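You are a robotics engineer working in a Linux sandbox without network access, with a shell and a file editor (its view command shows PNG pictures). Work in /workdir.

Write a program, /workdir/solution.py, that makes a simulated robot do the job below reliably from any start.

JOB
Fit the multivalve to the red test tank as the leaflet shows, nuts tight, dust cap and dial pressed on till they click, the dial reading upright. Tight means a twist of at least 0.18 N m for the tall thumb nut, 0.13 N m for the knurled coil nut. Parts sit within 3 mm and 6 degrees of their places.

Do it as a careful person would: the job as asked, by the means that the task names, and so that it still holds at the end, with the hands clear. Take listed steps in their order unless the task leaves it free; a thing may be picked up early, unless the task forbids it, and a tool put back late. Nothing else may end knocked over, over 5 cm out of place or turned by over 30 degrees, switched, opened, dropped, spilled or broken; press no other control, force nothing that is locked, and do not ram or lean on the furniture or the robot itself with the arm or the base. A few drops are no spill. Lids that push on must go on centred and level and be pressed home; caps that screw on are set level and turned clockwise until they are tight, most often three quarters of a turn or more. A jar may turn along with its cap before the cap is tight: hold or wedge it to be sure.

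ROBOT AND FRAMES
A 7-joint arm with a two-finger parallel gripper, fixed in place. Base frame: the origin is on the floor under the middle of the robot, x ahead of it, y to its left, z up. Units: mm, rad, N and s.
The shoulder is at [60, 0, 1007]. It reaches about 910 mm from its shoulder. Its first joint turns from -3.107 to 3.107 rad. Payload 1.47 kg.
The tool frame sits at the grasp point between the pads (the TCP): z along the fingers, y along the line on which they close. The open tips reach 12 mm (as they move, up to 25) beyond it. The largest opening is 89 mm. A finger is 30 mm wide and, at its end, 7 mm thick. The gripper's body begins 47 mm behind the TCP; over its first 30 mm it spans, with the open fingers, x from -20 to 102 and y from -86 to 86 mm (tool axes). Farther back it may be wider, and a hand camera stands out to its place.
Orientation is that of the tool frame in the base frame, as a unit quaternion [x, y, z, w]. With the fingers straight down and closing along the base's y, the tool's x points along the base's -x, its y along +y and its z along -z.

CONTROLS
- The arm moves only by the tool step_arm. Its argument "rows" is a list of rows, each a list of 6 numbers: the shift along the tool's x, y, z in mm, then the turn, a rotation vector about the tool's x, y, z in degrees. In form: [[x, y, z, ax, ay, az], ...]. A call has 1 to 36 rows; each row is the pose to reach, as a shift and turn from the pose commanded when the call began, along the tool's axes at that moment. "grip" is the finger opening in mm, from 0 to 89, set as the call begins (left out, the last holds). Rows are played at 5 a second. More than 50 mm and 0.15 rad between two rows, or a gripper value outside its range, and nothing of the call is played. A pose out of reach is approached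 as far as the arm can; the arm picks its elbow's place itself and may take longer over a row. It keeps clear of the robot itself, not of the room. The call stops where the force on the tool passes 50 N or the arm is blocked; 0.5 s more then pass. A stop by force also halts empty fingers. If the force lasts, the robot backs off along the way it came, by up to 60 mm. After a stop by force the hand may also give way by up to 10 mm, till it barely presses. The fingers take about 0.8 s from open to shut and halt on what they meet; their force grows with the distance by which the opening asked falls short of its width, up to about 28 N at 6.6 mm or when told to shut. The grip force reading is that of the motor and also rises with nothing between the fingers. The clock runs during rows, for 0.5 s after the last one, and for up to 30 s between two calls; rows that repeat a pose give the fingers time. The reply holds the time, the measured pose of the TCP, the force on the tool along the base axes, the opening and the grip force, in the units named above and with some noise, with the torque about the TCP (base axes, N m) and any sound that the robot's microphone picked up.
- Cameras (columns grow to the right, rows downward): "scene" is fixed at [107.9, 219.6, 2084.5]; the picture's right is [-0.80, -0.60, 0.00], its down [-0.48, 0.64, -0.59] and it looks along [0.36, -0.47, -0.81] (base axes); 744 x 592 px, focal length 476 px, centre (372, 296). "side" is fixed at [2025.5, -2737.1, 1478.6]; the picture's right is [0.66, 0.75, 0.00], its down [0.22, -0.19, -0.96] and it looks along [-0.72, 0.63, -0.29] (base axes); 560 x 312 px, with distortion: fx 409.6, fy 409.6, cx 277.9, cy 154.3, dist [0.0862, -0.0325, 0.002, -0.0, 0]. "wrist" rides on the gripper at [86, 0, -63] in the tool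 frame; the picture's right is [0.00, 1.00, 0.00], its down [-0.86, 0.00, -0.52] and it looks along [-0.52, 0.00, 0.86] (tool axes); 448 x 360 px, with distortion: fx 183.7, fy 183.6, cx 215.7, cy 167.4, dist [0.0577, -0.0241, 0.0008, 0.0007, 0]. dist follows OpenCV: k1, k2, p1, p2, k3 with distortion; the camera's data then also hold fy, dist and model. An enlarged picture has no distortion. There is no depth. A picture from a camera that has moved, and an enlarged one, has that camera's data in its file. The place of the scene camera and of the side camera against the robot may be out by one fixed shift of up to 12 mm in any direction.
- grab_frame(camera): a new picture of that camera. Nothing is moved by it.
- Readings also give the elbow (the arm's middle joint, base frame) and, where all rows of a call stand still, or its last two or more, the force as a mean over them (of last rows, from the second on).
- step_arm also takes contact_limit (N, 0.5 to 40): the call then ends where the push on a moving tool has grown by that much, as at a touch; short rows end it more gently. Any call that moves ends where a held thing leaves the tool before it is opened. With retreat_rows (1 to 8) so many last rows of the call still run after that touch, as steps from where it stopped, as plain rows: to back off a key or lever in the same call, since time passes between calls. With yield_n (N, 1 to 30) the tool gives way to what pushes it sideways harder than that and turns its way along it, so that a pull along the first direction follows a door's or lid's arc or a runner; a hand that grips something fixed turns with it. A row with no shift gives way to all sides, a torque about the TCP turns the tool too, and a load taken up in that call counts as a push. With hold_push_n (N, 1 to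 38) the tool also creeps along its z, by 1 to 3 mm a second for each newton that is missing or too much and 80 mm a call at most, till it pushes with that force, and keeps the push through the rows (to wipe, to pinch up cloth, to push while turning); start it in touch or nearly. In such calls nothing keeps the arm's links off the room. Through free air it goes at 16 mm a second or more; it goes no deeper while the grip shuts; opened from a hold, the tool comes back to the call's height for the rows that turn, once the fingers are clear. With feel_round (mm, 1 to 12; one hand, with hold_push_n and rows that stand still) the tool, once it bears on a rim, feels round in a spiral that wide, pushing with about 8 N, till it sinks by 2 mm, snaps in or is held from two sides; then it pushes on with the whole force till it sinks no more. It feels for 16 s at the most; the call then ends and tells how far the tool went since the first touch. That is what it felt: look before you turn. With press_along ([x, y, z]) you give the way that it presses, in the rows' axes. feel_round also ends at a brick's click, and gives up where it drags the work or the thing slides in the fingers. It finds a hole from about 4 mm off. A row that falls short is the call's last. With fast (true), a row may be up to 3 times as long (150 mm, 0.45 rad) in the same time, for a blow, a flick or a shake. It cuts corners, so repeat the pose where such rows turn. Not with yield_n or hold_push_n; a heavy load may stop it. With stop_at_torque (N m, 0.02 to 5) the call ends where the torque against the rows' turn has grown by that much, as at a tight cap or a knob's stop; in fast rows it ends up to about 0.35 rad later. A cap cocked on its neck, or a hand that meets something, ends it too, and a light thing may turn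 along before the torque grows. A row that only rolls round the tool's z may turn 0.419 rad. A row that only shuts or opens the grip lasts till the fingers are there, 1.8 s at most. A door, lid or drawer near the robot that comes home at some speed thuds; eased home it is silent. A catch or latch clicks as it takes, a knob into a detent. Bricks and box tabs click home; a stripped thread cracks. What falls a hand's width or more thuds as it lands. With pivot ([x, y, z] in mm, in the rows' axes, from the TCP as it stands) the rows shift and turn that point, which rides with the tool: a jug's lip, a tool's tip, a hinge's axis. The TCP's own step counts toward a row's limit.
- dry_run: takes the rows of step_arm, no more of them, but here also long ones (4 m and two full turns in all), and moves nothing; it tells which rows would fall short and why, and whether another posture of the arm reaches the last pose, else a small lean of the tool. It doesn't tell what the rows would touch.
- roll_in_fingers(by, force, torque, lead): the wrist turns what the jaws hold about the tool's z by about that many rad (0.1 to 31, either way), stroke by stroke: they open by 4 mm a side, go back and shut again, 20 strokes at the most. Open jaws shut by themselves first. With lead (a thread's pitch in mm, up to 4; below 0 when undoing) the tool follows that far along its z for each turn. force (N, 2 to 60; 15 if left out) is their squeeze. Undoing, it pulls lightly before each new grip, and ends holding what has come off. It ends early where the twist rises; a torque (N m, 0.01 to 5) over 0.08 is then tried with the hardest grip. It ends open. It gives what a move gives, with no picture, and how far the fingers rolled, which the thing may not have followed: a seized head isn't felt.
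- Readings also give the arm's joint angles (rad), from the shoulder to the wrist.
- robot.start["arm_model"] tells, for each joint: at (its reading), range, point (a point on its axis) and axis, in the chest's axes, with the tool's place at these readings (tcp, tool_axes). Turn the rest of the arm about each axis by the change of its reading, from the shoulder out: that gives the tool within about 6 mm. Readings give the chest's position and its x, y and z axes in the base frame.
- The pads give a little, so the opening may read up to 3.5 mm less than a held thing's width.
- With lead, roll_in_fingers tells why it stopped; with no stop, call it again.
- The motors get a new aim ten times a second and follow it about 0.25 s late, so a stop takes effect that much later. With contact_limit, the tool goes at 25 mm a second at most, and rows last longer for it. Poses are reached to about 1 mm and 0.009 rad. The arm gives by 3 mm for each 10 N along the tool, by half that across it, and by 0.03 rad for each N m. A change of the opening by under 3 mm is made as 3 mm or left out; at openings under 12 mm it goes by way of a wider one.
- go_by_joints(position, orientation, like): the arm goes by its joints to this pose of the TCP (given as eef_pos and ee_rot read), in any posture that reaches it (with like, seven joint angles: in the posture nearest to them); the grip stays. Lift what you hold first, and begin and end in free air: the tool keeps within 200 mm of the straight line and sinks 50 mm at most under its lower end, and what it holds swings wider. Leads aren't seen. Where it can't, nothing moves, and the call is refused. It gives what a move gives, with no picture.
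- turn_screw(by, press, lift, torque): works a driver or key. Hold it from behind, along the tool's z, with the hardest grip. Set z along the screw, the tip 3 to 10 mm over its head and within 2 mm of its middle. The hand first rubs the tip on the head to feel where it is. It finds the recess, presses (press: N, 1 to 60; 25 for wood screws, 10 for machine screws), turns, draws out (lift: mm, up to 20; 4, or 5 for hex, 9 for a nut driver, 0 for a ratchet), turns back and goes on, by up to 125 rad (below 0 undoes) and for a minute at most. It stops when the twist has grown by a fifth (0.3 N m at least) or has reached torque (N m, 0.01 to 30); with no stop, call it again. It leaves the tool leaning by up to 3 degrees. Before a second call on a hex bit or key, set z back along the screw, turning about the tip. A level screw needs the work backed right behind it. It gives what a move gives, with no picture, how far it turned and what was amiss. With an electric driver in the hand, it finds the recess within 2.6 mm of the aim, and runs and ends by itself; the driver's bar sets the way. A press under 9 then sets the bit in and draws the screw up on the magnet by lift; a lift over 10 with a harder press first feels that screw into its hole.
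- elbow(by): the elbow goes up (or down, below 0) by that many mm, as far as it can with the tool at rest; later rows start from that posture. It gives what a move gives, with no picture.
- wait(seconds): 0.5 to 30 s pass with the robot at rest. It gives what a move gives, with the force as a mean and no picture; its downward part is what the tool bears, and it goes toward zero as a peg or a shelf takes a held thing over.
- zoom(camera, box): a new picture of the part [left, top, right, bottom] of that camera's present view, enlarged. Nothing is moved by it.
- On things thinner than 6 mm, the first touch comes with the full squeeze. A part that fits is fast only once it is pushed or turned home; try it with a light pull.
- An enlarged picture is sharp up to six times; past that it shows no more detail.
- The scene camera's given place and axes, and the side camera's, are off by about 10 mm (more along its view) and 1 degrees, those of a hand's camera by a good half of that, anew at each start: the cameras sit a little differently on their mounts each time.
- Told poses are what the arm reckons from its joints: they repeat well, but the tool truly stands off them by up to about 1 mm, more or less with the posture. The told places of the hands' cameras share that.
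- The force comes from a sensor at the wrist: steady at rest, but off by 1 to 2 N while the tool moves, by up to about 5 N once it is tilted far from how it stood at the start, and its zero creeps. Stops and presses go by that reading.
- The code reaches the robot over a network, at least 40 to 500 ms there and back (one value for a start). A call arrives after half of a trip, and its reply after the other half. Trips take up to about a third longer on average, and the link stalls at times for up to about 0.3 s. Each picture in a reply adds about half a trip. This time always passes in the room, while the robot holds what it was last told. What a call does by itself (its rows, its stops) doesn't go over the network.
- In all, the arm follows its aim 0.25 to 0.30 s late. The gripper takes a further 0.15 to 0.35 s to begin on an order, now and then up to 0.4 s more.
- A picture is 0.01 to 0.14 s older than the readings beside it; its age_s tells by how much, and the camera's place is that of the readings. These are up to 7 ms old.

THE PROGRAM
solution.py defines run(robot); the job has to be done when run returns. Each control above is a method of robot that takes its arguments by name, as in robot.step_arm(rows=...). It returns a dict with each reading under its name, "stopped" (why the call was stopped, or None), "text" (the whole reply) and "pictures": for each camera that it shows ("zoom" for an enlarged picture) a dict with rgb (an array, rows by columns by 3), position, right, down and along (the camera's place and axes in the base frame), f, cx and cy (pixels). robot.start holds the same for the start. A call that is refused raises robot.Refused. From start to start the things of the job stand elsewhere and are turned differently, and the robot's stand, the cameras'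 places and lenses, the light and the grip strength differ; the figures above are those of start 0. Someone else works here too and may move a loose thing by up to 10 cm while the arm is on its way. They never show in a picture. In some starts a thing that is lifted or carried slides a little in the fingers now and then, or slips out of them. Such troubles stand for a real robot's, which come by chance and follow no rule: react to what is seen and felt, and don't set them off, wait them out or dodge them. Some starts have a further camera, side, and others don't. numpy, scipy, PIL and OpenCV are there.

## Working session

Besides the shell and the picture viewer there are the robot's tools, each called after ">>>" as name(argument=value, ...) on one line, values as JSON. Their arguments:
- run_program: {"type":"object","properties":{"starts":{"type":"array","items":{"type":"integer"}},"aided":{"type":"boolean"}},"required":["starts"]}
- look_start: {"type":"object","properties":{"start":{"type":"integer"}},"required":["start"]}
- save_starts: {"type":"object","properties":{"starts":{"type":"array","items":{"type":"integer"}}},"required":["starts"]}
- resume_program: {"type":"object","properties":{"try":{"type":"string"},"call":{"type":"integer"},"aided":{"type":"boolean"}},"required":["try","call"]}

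Start 0 reads:
time: 0.0
eef_pos: [445.8, -100.9, 1111.9]
ee_rot: [-0.001, 1.0, -0.001, 0.002]
contact_force: [0.0, 0.0, 0.0]
ft_torque: [0.0, 0.0, 0.0]
opening: 88.8
finger_force: 0.0
joint angles: [-0.738, -0.288, 0.4, 1.895, 0.11, 1.51, 2.782]
elbow: [47.1, 40.1, 1301.9]
chest position: [-0.0, 0.2, 1007.1]
chest axes: [[1.0, 0.0002, 0.0], [-0.0002, 1.0, 0.0], [0.0, 0.0, 1.0]]
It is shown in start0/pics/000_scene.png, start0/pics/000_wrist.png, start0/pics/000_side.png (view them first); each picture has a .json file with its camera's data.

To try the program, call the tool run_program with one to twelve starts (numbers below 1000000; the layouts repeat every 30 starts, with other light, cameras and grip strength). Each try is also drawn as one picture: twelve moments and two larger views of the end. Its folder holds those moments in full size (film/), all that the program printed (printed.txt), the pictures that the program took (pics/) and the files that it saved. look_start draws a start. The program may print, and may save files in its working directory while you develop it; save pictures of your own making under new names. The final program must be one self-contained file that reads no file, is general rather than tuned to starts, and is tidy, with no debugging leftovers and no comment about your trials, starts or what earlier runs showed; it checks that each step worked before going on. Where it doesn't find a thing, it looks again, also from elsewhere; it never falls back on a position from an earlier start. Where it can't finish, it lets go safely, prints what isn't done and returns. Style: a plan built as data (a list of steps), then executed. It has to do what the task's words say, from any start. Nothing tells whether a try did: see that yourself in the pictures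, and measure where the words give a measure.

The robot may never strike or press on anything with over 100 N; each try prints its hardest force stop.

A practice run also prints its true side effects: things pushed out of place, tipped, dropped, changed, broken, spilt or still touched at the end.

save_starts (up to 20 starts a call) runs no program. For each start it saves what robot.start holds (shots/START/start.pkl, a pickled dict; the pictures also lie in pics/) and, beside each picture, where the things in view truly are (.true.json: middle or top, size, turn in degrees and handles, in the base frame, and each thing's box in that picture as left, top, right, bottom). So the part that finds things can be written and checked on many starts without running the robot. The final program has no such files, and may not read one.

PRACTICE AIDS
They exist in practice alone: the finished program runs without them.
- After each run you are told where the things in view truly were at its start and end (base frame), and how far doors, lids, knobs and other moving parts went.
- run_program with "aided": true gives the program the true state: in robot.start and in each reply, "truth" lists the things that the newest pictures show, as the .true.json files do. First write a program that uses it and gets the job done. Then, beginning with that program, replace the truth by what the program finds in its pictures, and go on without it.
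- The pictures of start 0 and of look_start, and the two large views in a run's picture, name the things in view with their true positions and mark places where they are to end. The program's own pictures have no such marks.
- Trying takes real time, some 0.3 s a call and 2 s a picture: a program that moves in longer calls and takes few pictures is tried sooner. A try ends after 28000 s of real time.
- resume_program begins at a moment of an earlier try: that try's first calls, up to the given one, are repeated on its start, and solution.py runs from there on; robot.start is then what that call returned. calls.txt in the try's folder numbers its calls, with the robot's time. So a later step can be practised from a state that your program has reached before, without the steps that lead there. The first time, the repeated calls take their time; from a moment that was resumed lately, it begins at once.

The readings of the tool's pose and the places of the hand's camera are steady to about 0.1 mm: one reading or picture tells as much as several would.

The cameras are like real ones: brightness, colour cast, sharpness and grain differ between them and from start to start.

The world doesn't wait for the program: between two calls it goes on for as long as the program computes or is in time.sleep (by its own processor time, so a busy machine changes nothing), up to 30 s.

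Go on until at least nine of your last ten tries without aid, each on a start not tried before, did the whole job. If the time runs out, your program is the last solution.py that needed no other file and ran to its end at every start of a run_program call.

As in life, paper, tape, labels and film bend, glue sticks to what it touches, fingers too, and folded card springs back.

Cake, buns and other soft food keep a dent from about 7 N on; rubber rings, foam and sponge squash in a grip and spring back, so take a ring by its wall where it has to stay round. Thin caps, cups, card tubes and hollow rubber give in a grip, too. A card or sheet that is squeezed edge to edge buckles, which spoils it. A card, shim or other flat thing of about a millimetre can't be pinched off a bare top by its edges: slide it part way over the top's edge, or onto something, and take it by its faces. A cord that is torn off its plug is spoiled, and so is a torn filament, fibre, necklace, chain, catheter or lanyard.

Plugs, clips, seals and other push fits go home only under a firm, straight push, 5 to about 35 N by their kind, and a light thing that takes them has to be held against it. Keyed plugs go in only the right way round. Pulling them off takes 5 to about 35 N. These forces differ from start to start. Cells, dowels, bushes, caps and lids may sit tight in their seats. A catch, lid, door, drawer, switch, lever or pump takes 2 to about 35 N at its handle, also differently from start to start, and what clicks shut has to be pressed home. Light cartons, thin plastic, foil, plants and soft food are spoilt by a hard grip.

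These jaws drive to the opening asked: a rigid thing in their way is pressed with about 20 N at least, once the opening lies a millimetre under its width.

```bash
cd /workdir; ls -laR . | head -60; nproc; free -g; python3 -c "import cv2, scipy, numpy; print(cv2.__version__, scipy.__version__, numpy.__version__)"; pip list 2>/dev/null | head -80
```

```text
.:
total 16
drwxr-xr-x  4 agent agent 4096 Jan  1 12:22 .
drwxr-xr-x 22 root  root  4096 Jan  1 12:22 ..
drwxr-xr-x  2 agent agent 4096 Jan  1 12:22 pics
drwxr-xr-x  3 agent agent 4096 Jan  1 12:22 start0

./pics:
total 8
drwxr-xr-x 2 agent agent 4096 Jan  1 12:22 .
drwxr-xr-x 4 agent agent 4096 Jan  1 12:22 ..

./start0:
total 12
drwxr-xr-x 3 agent agent 4096 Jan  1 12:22 .
drwxr-xr-x 4 agent agent 4096 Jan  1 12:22 ..
drwxr-xr-x 2 agent agent 4096 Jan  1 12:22 pics

./start0/pics:
total 1112
drwxr-xr-x 2 agent agent   4096 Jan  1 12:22 .
drwxr-xr-x 3 agent agent   4096 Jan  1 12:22 ..
-rw-r--r-- 1 agent agent    196 Jan  1  1970 000_scene.json
-rw-r--r-- 1 agent agent 623200 Jan  1  1970 000_scene.png
-rw-r--r-- 1 agent agent    273 Jan  1  1970 000_side.json
-rw-r--r-- 1 agent agent 261090 Jan  1  1970 000_side.png
-rw-r--r-- 1 agent agent    270 Jan  1  1970 000_wrist.json
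-rw-r--r-- 1 agent agent 227335 Jan  1  1970 000_wrist.png
2
               total        used        free      shared  buff/cache   available
Mem:               3           0           3           0           0           3
Swap:              0           0           0
4.12.0 1.16.1 2.3.5
```

View /workdir/start0/pics/000_scene.png

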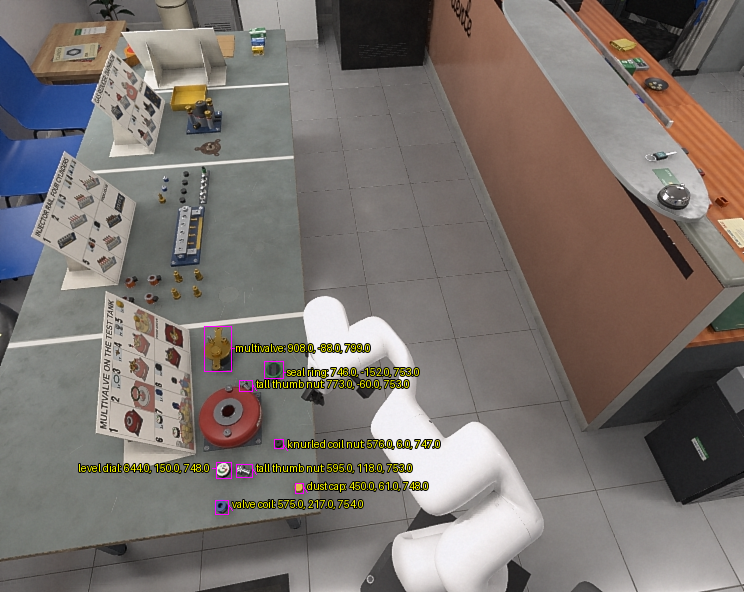

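View /workdir/start0/pics/000_wrist.png

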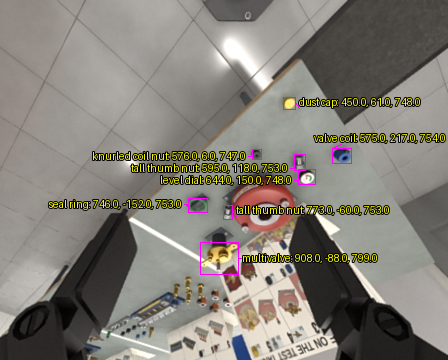

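View /workdir/start0/pics/000_side.png

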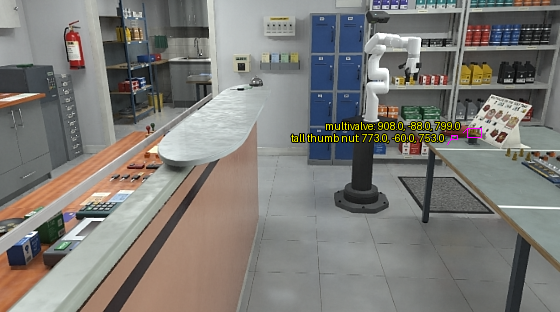

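```bash
cd /workdir; cat start0/pics/*.json; cat > solution.py <<'EOF'
import numpy as np, pickle
from PIL import Image
def run(robot):
    s = robot.start
    print({k:(v if k not in ('pictures',) else list(v)) for k,v in s.items()})
    print([m for m in dir(robot) if not m.startswith('_')])
    for i,box in enumerate([[90,280,210,470],[95,290,200,380],[95,370,200,460],[190,375,280,460],[190,315,300,400],[205,430,315,520]]):
        r = robot.zoom(camera='scene', box=box)
        print(r.keys(), r['text'])
        p = r['pictures']['zoom']
        print({k:v for k,v in p.items() if k!='rgb'}, p['rgb'].shape)
EOF
```

```text
{"position": [107.9, 219.6, 2084.5], "right": [-0.7998, -0.6003, 0.0], "down": [-0.4832, 0.6438, -0.5933], "along": [0.3562, -0.4745, -0.805], "f": 475.5, "cx": 372.0, "cy": 296.0, "age_s": 0.109}{"position": [2025.5, -2737.1, 1478.6], "right": [0.6562, 0.7546, 0.0], "down": [0.2205, -0.1918, -0.9563], "along": [-0.7217, 0.6275, -0.2922], "f": 409.6, "cx": 277.9, "cy": 154.3, "fy": 409.6, "dist": [0.0862, -0.0325, 0.002, -0.0, 0], "model": "radial", "age_s": 0.121}{"position": [359.5, -100.2, 1175.2], "right": [-0.002, 1.0, -0.0012], "down": [0.8549, 0.0023, 0.5187], "along": [0.5187, -0.0, -0.8549], "f": 183.7, "cx": 215.7, "cy": 167.4, "fy": 183.6, "dist": [0.0577, -0.0241, 0.0008, 0.0007, 0], "model": "radial", "age_s": 0.123}
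```

>>> run_program(starts=[0], aided=true)

```text
start 0: the program ran to its end; ended at 1 s after 6 calls; force stops 0; side effects: none; picture: runs/001_start0/film.png
truly, at the start (base frame, mm): seal ring middle [746.0, -152.0, 753.0], turned -45.0 degrees; multivalve middle [908.0, -88.0, 799.0], turned -45.0 degrees; valve coil middle [575.0, 217.0, 754.0], turned 79.0 degrees; tall thumb nut middle [773.0, -60.0, 753.0], turned 175.0 degrees; tall thumb nut middle [595.0, 118.0, 753.0], turned -162.0 degrees; dust cap middle [450.0, 61.0, 748.0], turned -84.0 degrees; level dial middle [644.0, 150.0, 748.0], turned 41.0 degrees; knurled coil nut middle [576.0, 6.0, 747.0], turned -159.0 degrees
truly, at the end (base frame, mm): seal ring middle [746.0, -152.0, 753.0], turned -45.0 degrees; multivalve middle [908.0, -88.0, 799.0], turned -45.0 degrees; valve coil middle [575.0, 217.0, 754.0], turned 79.0 degrees; tall thumb nut middle [773.0, -60.0, 753.0], turned 175.0 degrees; tall thumb nut middle [595.0, 118.0, 753.0], turned -162.0 degrees; dust cap middle [450.0, 61.0, 748.0], turned -84.0 degrees; level dial middle [644.0, 150.0, 748.0], turned 41.0 degrees; knurled coil nut middle [576.0, 6.0, 747.0], turned -159.0 degrees
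5.0], 'tool_axes': [[-1.0, -0.0008, -0.0027], [-0.0008, 1.0, -0.0011], [0.0027, -0.0011, -1.0]]}}
['Refused', 'start']
dict_keys(['stopped', 'text', '3.12 times; it has an f, cx and cy of its own', 'truth', 'pictures']) 3.12 times; it has an f, cx and cy of its own
{'position': array([ 107.9,  219.6, 2084.5]), 'right': array([-0.7998, -0.6003,  0.    ]), 'down': array([-0.4832,  0.6438, -0.5933]), 'along': array([ 0.3562, -0.4745, -0.805 ]), 'f': 1481.5, 'cx': 1063.7, 'cy': 49.9, 'age_s': 0.113} (592, 744, 3)
dict_keys(['stopped', 'text', '6.58 times; it has an f, cx and cy of its own', 'truth', 'pictures']) 6.58 times; it has an f, cx and cy of its own
{'position': array([ 107.9,  219.6, 2084.5]), 'right': array([-0.7998, -0.6003,  0.    ]), 'down': array([-0.4832,  0.6438, -0.5933]), 'along': array([ 0.3562, -0.4745, -0.805 ]), 'f': 3127.5, 'cx': 1848.7, 'cy': 39.5, 'age_s': 0.1} (592, 744, 3)
dict_keys(['stopped', 'text', '6.58 times; it has an f, cx and cy of its own', 'truth', 'pictures']) 6.58 times; it has an f, cx and cy of its own
{'position': array([ 107.9,  219.6, 2084.5]), 'right': array([-0.7998, -0.6003,  0.    ]), 'down': array([-0.4832,  0.6438, -0.5933]), 'along': array([ 0.3562, -0.4745, -0.805 ]), 'f': 3127.5, 'cx': 1848.7, 'cy': -486.8, 'age_s': 0.11} (592, 744, 3)
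dict_keys(['stopped', 'text', '6.96 times; it has an f, cx and cy of its own', 'truth', 'pictures']) 6.96 times; it has an f, cx and cy of its own
{'position': array([ 107.9,  219.6, 2084.5]), 'right': array([-0.7998, -0.6003,  0.    ]), 'down': array([-0.4832,  0.6438, -0.5933]), 'along': array([ 0.3562, -0.4745, -0.805 ]), 'f': 3311.5, 'cx': 1326.2, 'cy': -550.2, 'age_s': 0.107} (592, 744, 3)
dict_keys(['stopped', 'text', '6.76 times; it has an f, cx and cy of its own', 'truth', 'pictures']) 6.76 times; it has an f, cx and cy of its own
{'position': array([ 107.9,  219.6, 2084.5]), 'right': array([-0.7998, -0.6003,  0.    ]), 'down': array([-0.4832,  0.6438, -0.5933]), 'along': array([ 0.3562, -0.4745, -0.805 ]), 'f': 3215.9, 'cx': 1231.0, 'cy': -120.0, 'age_s': 0.117} (592, 744, 3)
dict_keys(['stopped', 'text', '6.58 times; it has an f, cx and cy of its own', 'truth', 'pictures']) 6.58 times; it has an f, cx and cy of its own
{'position': array([ 107.9,  219.6, 2084.5]), 'right': array([-0.7998, -0.6003,  0.    ]), 'down': array([-0.4832,  0.6438, -0.5933]), 'along': array([ 0.3562, -0.4745, -0.805 ]), 'f': 3127.5, 'cx': 1108.7, 'cy': -881.4, 'age_s': 0.114} (592, 744, 3)
```

>>> save_starts(starts=[0,1,2,3,4,5,6,7,8,9,10,11,12,13,14,15,16,17,18,19])

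```text
shots/0: start.pkl, pics/000_scene.true.json, pics/000_wrist.true.json, pics/000_side.true.json
shots/1: start.pkl, pics/000_scene.true.json, pics/000_wrist.true.json, pics/000_side.true.json
shots/2: start.pkl, pics/000_scene.true.json, pics/000_wrist.true.json, pics/000_side.true.json
shots/3: start.pkl, pics/000_scene.true.json, pics/000_wrist.true.json, pics/000_side.true.json
shots/4: start.pkl, pics/000_scene.true.json, pics/000_wrist.true.json, pics/000_side.true.json
shots/5: start.pkl, pics/000_scene.true.json, pics/000_wrist.true.json, pics/000_side.true.json
shots/6: start.pkl, pics/000_scene.true.json, pics/000_wrist.true.json, pics/000_side.true.json
shots/7: start.pkl, pics/000_scene.true.json, pics/000_wrist.true.json, pics/000_side.true.json
shots/8: start.pkl, pics/000_scene.true.json, pics/000_wrist.true.json, pics/000_side.true.json
shots/9: start.pkl, pics/000_scene.true.json, pics/000_wrist.true.json, pics/000_side.true.json
shots/10: start.pkl, pics/000_scene.true.json, pics/000_wrist.true.json, pics/000_side.true.json
shots/11: start.pkl, pics/000_scene.true.json, pics/000_wrist.true.json, pics/000_side.true.json
shots/12: start.pkl, pics/000_scene.true.json, pics/000_wrist.true.json, pics/000_side.true.json
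shots/13: start.pkl, pics/000_scene.true.json, pics/000_wrist.true.json, pics/000_side.true.json
shots/14: start.pkl, pics/000_scene.true.json, pics/000_wrist.true.json, pics/000_side.true.json
shots/15: start.pkl, pics/000_scene.true.json, pics/000_wrist.true.json, pics/000_side.true.json
shots/16: start.pkl, pics/000_scene.true.json, pics/000_wrist.true.json, pics/000_side.true.json
shots/17: start.pkl, pics/000_scene.true.json, pics/000_wrist.true.json, pics/000_side.true.json
shots/18: start.pkl, pics/000_scene.true.json, pics/000_wrist.true.json, pics/000_side.true.json
shots/19: start.pkl, pics/000_scene.true.json, pics/000_wrist.true.json, pics/000_side.true.json
```

```bash
cd /workdir; ls -R runs/001_start0 | head -50; cat runs/001_start0/printed.txt | head -c 6000; cat runs/001_start0/calls.txt; cat shots/0/pics/000_scene.true.json
```

```text
runs/001_start0:
calls.txt
film
film.png
pics
printed.txt
solution.py

runs/001_start0/film:
00_0s.png
01_0s.png
02_0s.png
03_0s.png
04_0s.png
05_0s.png
06_1s.png
07_1s.png
08_1s.png
09_1s.png
10_1s.png
11_1s.png

runs/001_start0/pics:
000_scene.json
000_scene.png
000_side.json
000_side.png
000_wrist.json
000_wrist.png
001_zoom.json
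001_zoom.png
002_zoom.json
002_zoom.png
003_zoom.json
003_zoom.png
004_zoom.json
004_zoom.png
005_zoom.json
005_zoom.png
006_zoom.json
006_zoom.png
{'stopped': None, 'text': 'time: 0.0\neef_pos: [445.8, -100.9, 1111.9]\nee_rot: [-0.001, 1.0, -0.001, 0.002]\ncontact_force: [0.0, 0.0, 0.0]\nft_torque: [0.0, 0.0, 0.0]\nopening: 88.8\nfinger_force: 0.0\njoint angles: [-0.738, -0.288, 0.4, 1.895, 0.11, 1.51, 2.782]\nelbow: [47.1, 40.1, 1301.9]\nchest position: [-0.0, 0.2, 1007.1]\nchest axes: [[1.0, 0.0002, 0.0], [-0.0002, 1.0, 0.0], [0.0, 0.0, 1.0]]', 'time': 0.0, 'eef_pos': [445.8, -100.9, 1111.9], 'ee_rot': [-0.001, 1.0, -0.001, 0.002], 'contact_force': [0.0, 0.0, 0.0], 'ft_torque': [0.0, 0.0, 0.0], 'opening': 88.8, 'finger_force': 0.0, 'joint angles': [-0.738, -0.288, 0.4, 1.895, 0.11, 1.51, 2.782], 'elbow': [47.1, 40.1, 1301.9], 'chest position': [-0.0, 0.2, 1007.1], 'chest axes': [[1.0, 0.0002, 0.0], [-0.0002, 1.0, 0.0], [0.0, 0.0, 1.0]], 'truth': [{'name': 'seal ring', 'centre': [746.0, -152.0, 753.0], 'size': [56.0, 56.0, 5.0], 'yaw': -45.0, 'tilt': 0, 'foot_top_z': [751.0, 756.0]}, {'name': 'multivalve', 'centre': [908.0, -88.0, 799.0], 'size': [155.0, 80.0, 102.0], 'yaw': -45.0, 'tilt': 0, 'foot_top_z': [748.0, 850.0]}, {'name': 'valve coil', 'centre': [575.0, 217.0, 754.0], 'size': [28.0, 32.0, 27.0], 'yaw': 79.0, 'tilt': 0, 'foot_top_z': [740.0, 767.0]}, {'name': 'tall thumb nut', 'centre': [773.0, -60.0, 753.0], 'size': [26.0, 26.0, 35.0], 'yaw': 175.0, 'tilt': 90, 'foot_top_z': [740.0, 766.0]}, {'name': 'tall thumb nut', 'centre': [595.0, 118.0, 753.0], 'size': [26.0, 26.0, 35.0], 'yaw': -162.0, 'tilt': 90, 'foot_top_z': [740.0, 766.0]}, {'name': 'dust cap', 'centre': [450.0, 61.0, 748.0], 'size': [22.0, 22.0, 16.0], 'yaw': -84.0, 'tilt': 0, 'foot_top_z': [740.0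, 756.0]}, {'name': 'level dial', 'centre': [644.0, 150.0, 748.0], 'size': [37.0, 37.0, 16.0], 'yaw': 41.0, 'tilt': 0, 'foot_top_z': [740.0, 756.0]}, {'name': 'knurled coil nut', 'centre': [576.0, 6.0, 747.0], 'size': [23.0, 23.0, 15.0], 'yaw': -159.0, 'tilt': 0, 'foot_top_z': [740.0, 755.0]}], 'pictures': ['scene', 'wrist', 'side'], 'arm_model': {'at': [-0.73775, -0.28763, 0.39968, 1.89578, 0.11065, 1.50936, 2.78153], 'range': [[-3.05433, 3.05433], [-2.02458, 2.05949], [-3.05433, 3.05433], [-0.05236, 3.15905], [-3.05433, 3.05433], [-1.65806, 3.10669], [-3.05433, 3.05433]], 'point': [[60.0, 0.0, 0.0], [60.0, 0.0, 0.0], [-1.5, 55.9, 281.0], [46.6, 39.8, 294.7], [373.9, -74.0, 351.5], [373.9, -74.0, 351.5], [445.3, -100.8, 254.8]], 'axis': [[0.0, 0.0, 1.0], [0.6726, 0.74, 0.0], [-0.2099, 0.1908, 0.9589], [0.3434, 0.9327, -0.1104], [0.9345, -0.351, -0.0585], [0.3516, 0.9361, -0.0001], [0.0027, -0.0011, -1.0]], 'slides': [False, False, False, False, False, False, False], 'tcp': [445.7, -101.0, 105.0], 'tool_axes': [[-1.0, -0.0008, -0.0027], [-0.0008, 1.0, -0.0011], [0.0027, -0.0011, -1.0]]}}
['Refused', 'start']
dict_keys(['stopped', 'text', '3.12 times; it has an f, cx and cy of its own', 'truth', 'pictures']) 3.12 times; it has an f, cx and cy of its own
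{'position': array([ 107.9,  219.6, 2084.5]), 'right': array([-0.7998, -0.6003,  0.    ]), 'down': array([-0.4832,  0.6438, -0.5933]), 'along': array([ 0.3562, -0.4745, -0.805 ]), 'f': 1481.5, 'cx': 1063.7, 'cy': 49.9, 'age_s': 0.113} (592, 744, 3)
dict_keys(['stopped', 'text', '6.58 times; it has an f, cx and cy of its own', 'truth', 'pictures']) 6.58 times; it has an f, cx and cy of its own
{'position': array([ 107.9,  219.6, 2084.5]), 'right': array([-0.7998, -0.6003,  0.    ]), 'down': array([-0.4832,  0.6438, -0.5933]), 'along': array([ 0.3562, -0.4745, -0.805 ]), 'f': 3127.5, 'cx': 1848.7, 'cy': 39.5, 'age_s': 0.1} (592, 744, 3)
dict_keys(['stopped', 'text', '6.58 times; it has an f, cx and cy of its own', 'truth', 'pictures']) 6.58 times; it has an f, cx and cy of its own
{'position': array([ 107.9,  219.6, 2084.5]), 'right': array([-0.7998, -0.6003,  0.    ]), 'down': array([-0.4832,  0.6438, -0.5933]), 'along': array([ 0.3562, -0.4745, -0.805 ]), 'f': 3127.5, 'cx': 1848.7, 'cy': -486.8, 'age_s': 0.11} (592, 744, 3)
dict_keys(['stopped', 'text', '6.96 times; it has an f, cx and cy of its own', 'truth', 'pictures']) 6.96 times; it has an f, cx and cy of its own
{'position': array([ 107.9,  219.6, 2084.5]), 'right': array([-0.7998, -0.6003,  0.    ]), 'down': array([-0.4832,  0.6438, -0.5933]), 'along': array([ 0.3562, -0.4745, -0.805 ]), 'f': 3311.5, 'cx': 1326.2, 'cy': -550.2, 'age_s': 0.107} (592, 744, 3)
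dict_keys(['stopped', 'text', '6.76 times; it has an f, cx and cy of its own', 'truth', 'pictures']) 6.76 times; it has an f, cx and cy of its own
{'position': array([ 107.9,  219.6, 2084.5]), 'right': array([-0.7998, -0.6003,  0.    ]), 'down': array([-0.4832,  0.6438, -0.5933]), 'along': array([ 0.3562, -0.4745, -0.805 ]), 'f': 3215.9, 'cx': 1231.0, 'cy': -120.0, 'age_s': 0.117} (592, 744, 3)
dict_keys(['stopped', 'text', '6.58 times; it has an f, cx and cy of its own', 'truth', 'pictures']) 6.58 times; it has an f, cx and cy of its own
{'position': array([ 107.9,  219.6, 2084.5]), 'right': array([-0.7998, -0.6003,  0.    ]), 'down': array([-0.4832,  0.6438, -0.5933]), 'along': array([ 0.3562, -0.4745, -0.805 ]), 'f': 3127.5, 'cx': 1108.7, 'cy': -881.4, 'age_s': 0.114} (592, 744, 3)
1 0.1 s zoom
2 0.2 s zoom
3 0.3 s zoom
4 0.4 s zoom
5 0.5 s zoom
6 0.7 s zoom
{"time_s": 0.0, "things": [{"name": "seal ring", "centre": [746.0, -152.0, 753.0], "size": [56.0, 56.0, 5.0], "yaw": -45.0, "tilt": 0, "foot_top_z": [751.0, 756.0], "box": [264, 361, 283, 378]}, {"name": "multivalve", "centre": [908.0, -88.0, 799.0], "size": [155.0, 80.0, 102.0], "yaw": -45.0, "tilt": 0, "foot_top_z": [748.0, 850.0], "box": [204, 326, 231, 371]}, {"name": "valve coil", "centre": [575.0, 217.0, 754.0], "size": [28.0, 32.0, 27.0], "yaw": 79.0, "tilt": 0, "foot_top_z": [740.0, 767.0], "box": [215, 500, 228, 514]}, {"name": "tall thumb nut", "centre": [773.0, -60.0, 753.0], "size": [26.0, 26.0, 35.0], "yaw": 175.0, "tilt": 90, "foot_top_z": [740.0, 766.0], "box": [239, 380, 252, 391]}, {"name": "tall thumb nut", "centre": [595.0, 118.0, 753.0], "size": [26.0, 26.0, 35.0], "yaw": -162.0, "tilt": 90, "foot_top_z": [740.0, 766.0], "box": [236, 464, 252, 477]}, {"name": "dust cap", "centre": [450.0, 61.0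, 748.0], "size": [22.0, 22.0, 16.0], "yaw": -84.0, "tilt": 0, "foot_top_z": [740.0, 756.0], "box": [295, 483, 303, 493]}, {"name": "level dial", "centre": [644.0, 150.0, 748.0], "size": [37.0, 37.0, 16.0], "yaw": 41.0, "tilt": 0, "foot_top_z": [740.0, 756.0], "box": [216, 462, 231, 478]}, {"name": "knurled coil nut", "centre": [576.0, 6.0, 747.0], "size": [23.0, 23.0, 15.0], "yaw": -159.0, "tilt": 0, "foot_top_z": [740.0, 755.0], "box": [274, 439, 283, 448]}]}
```

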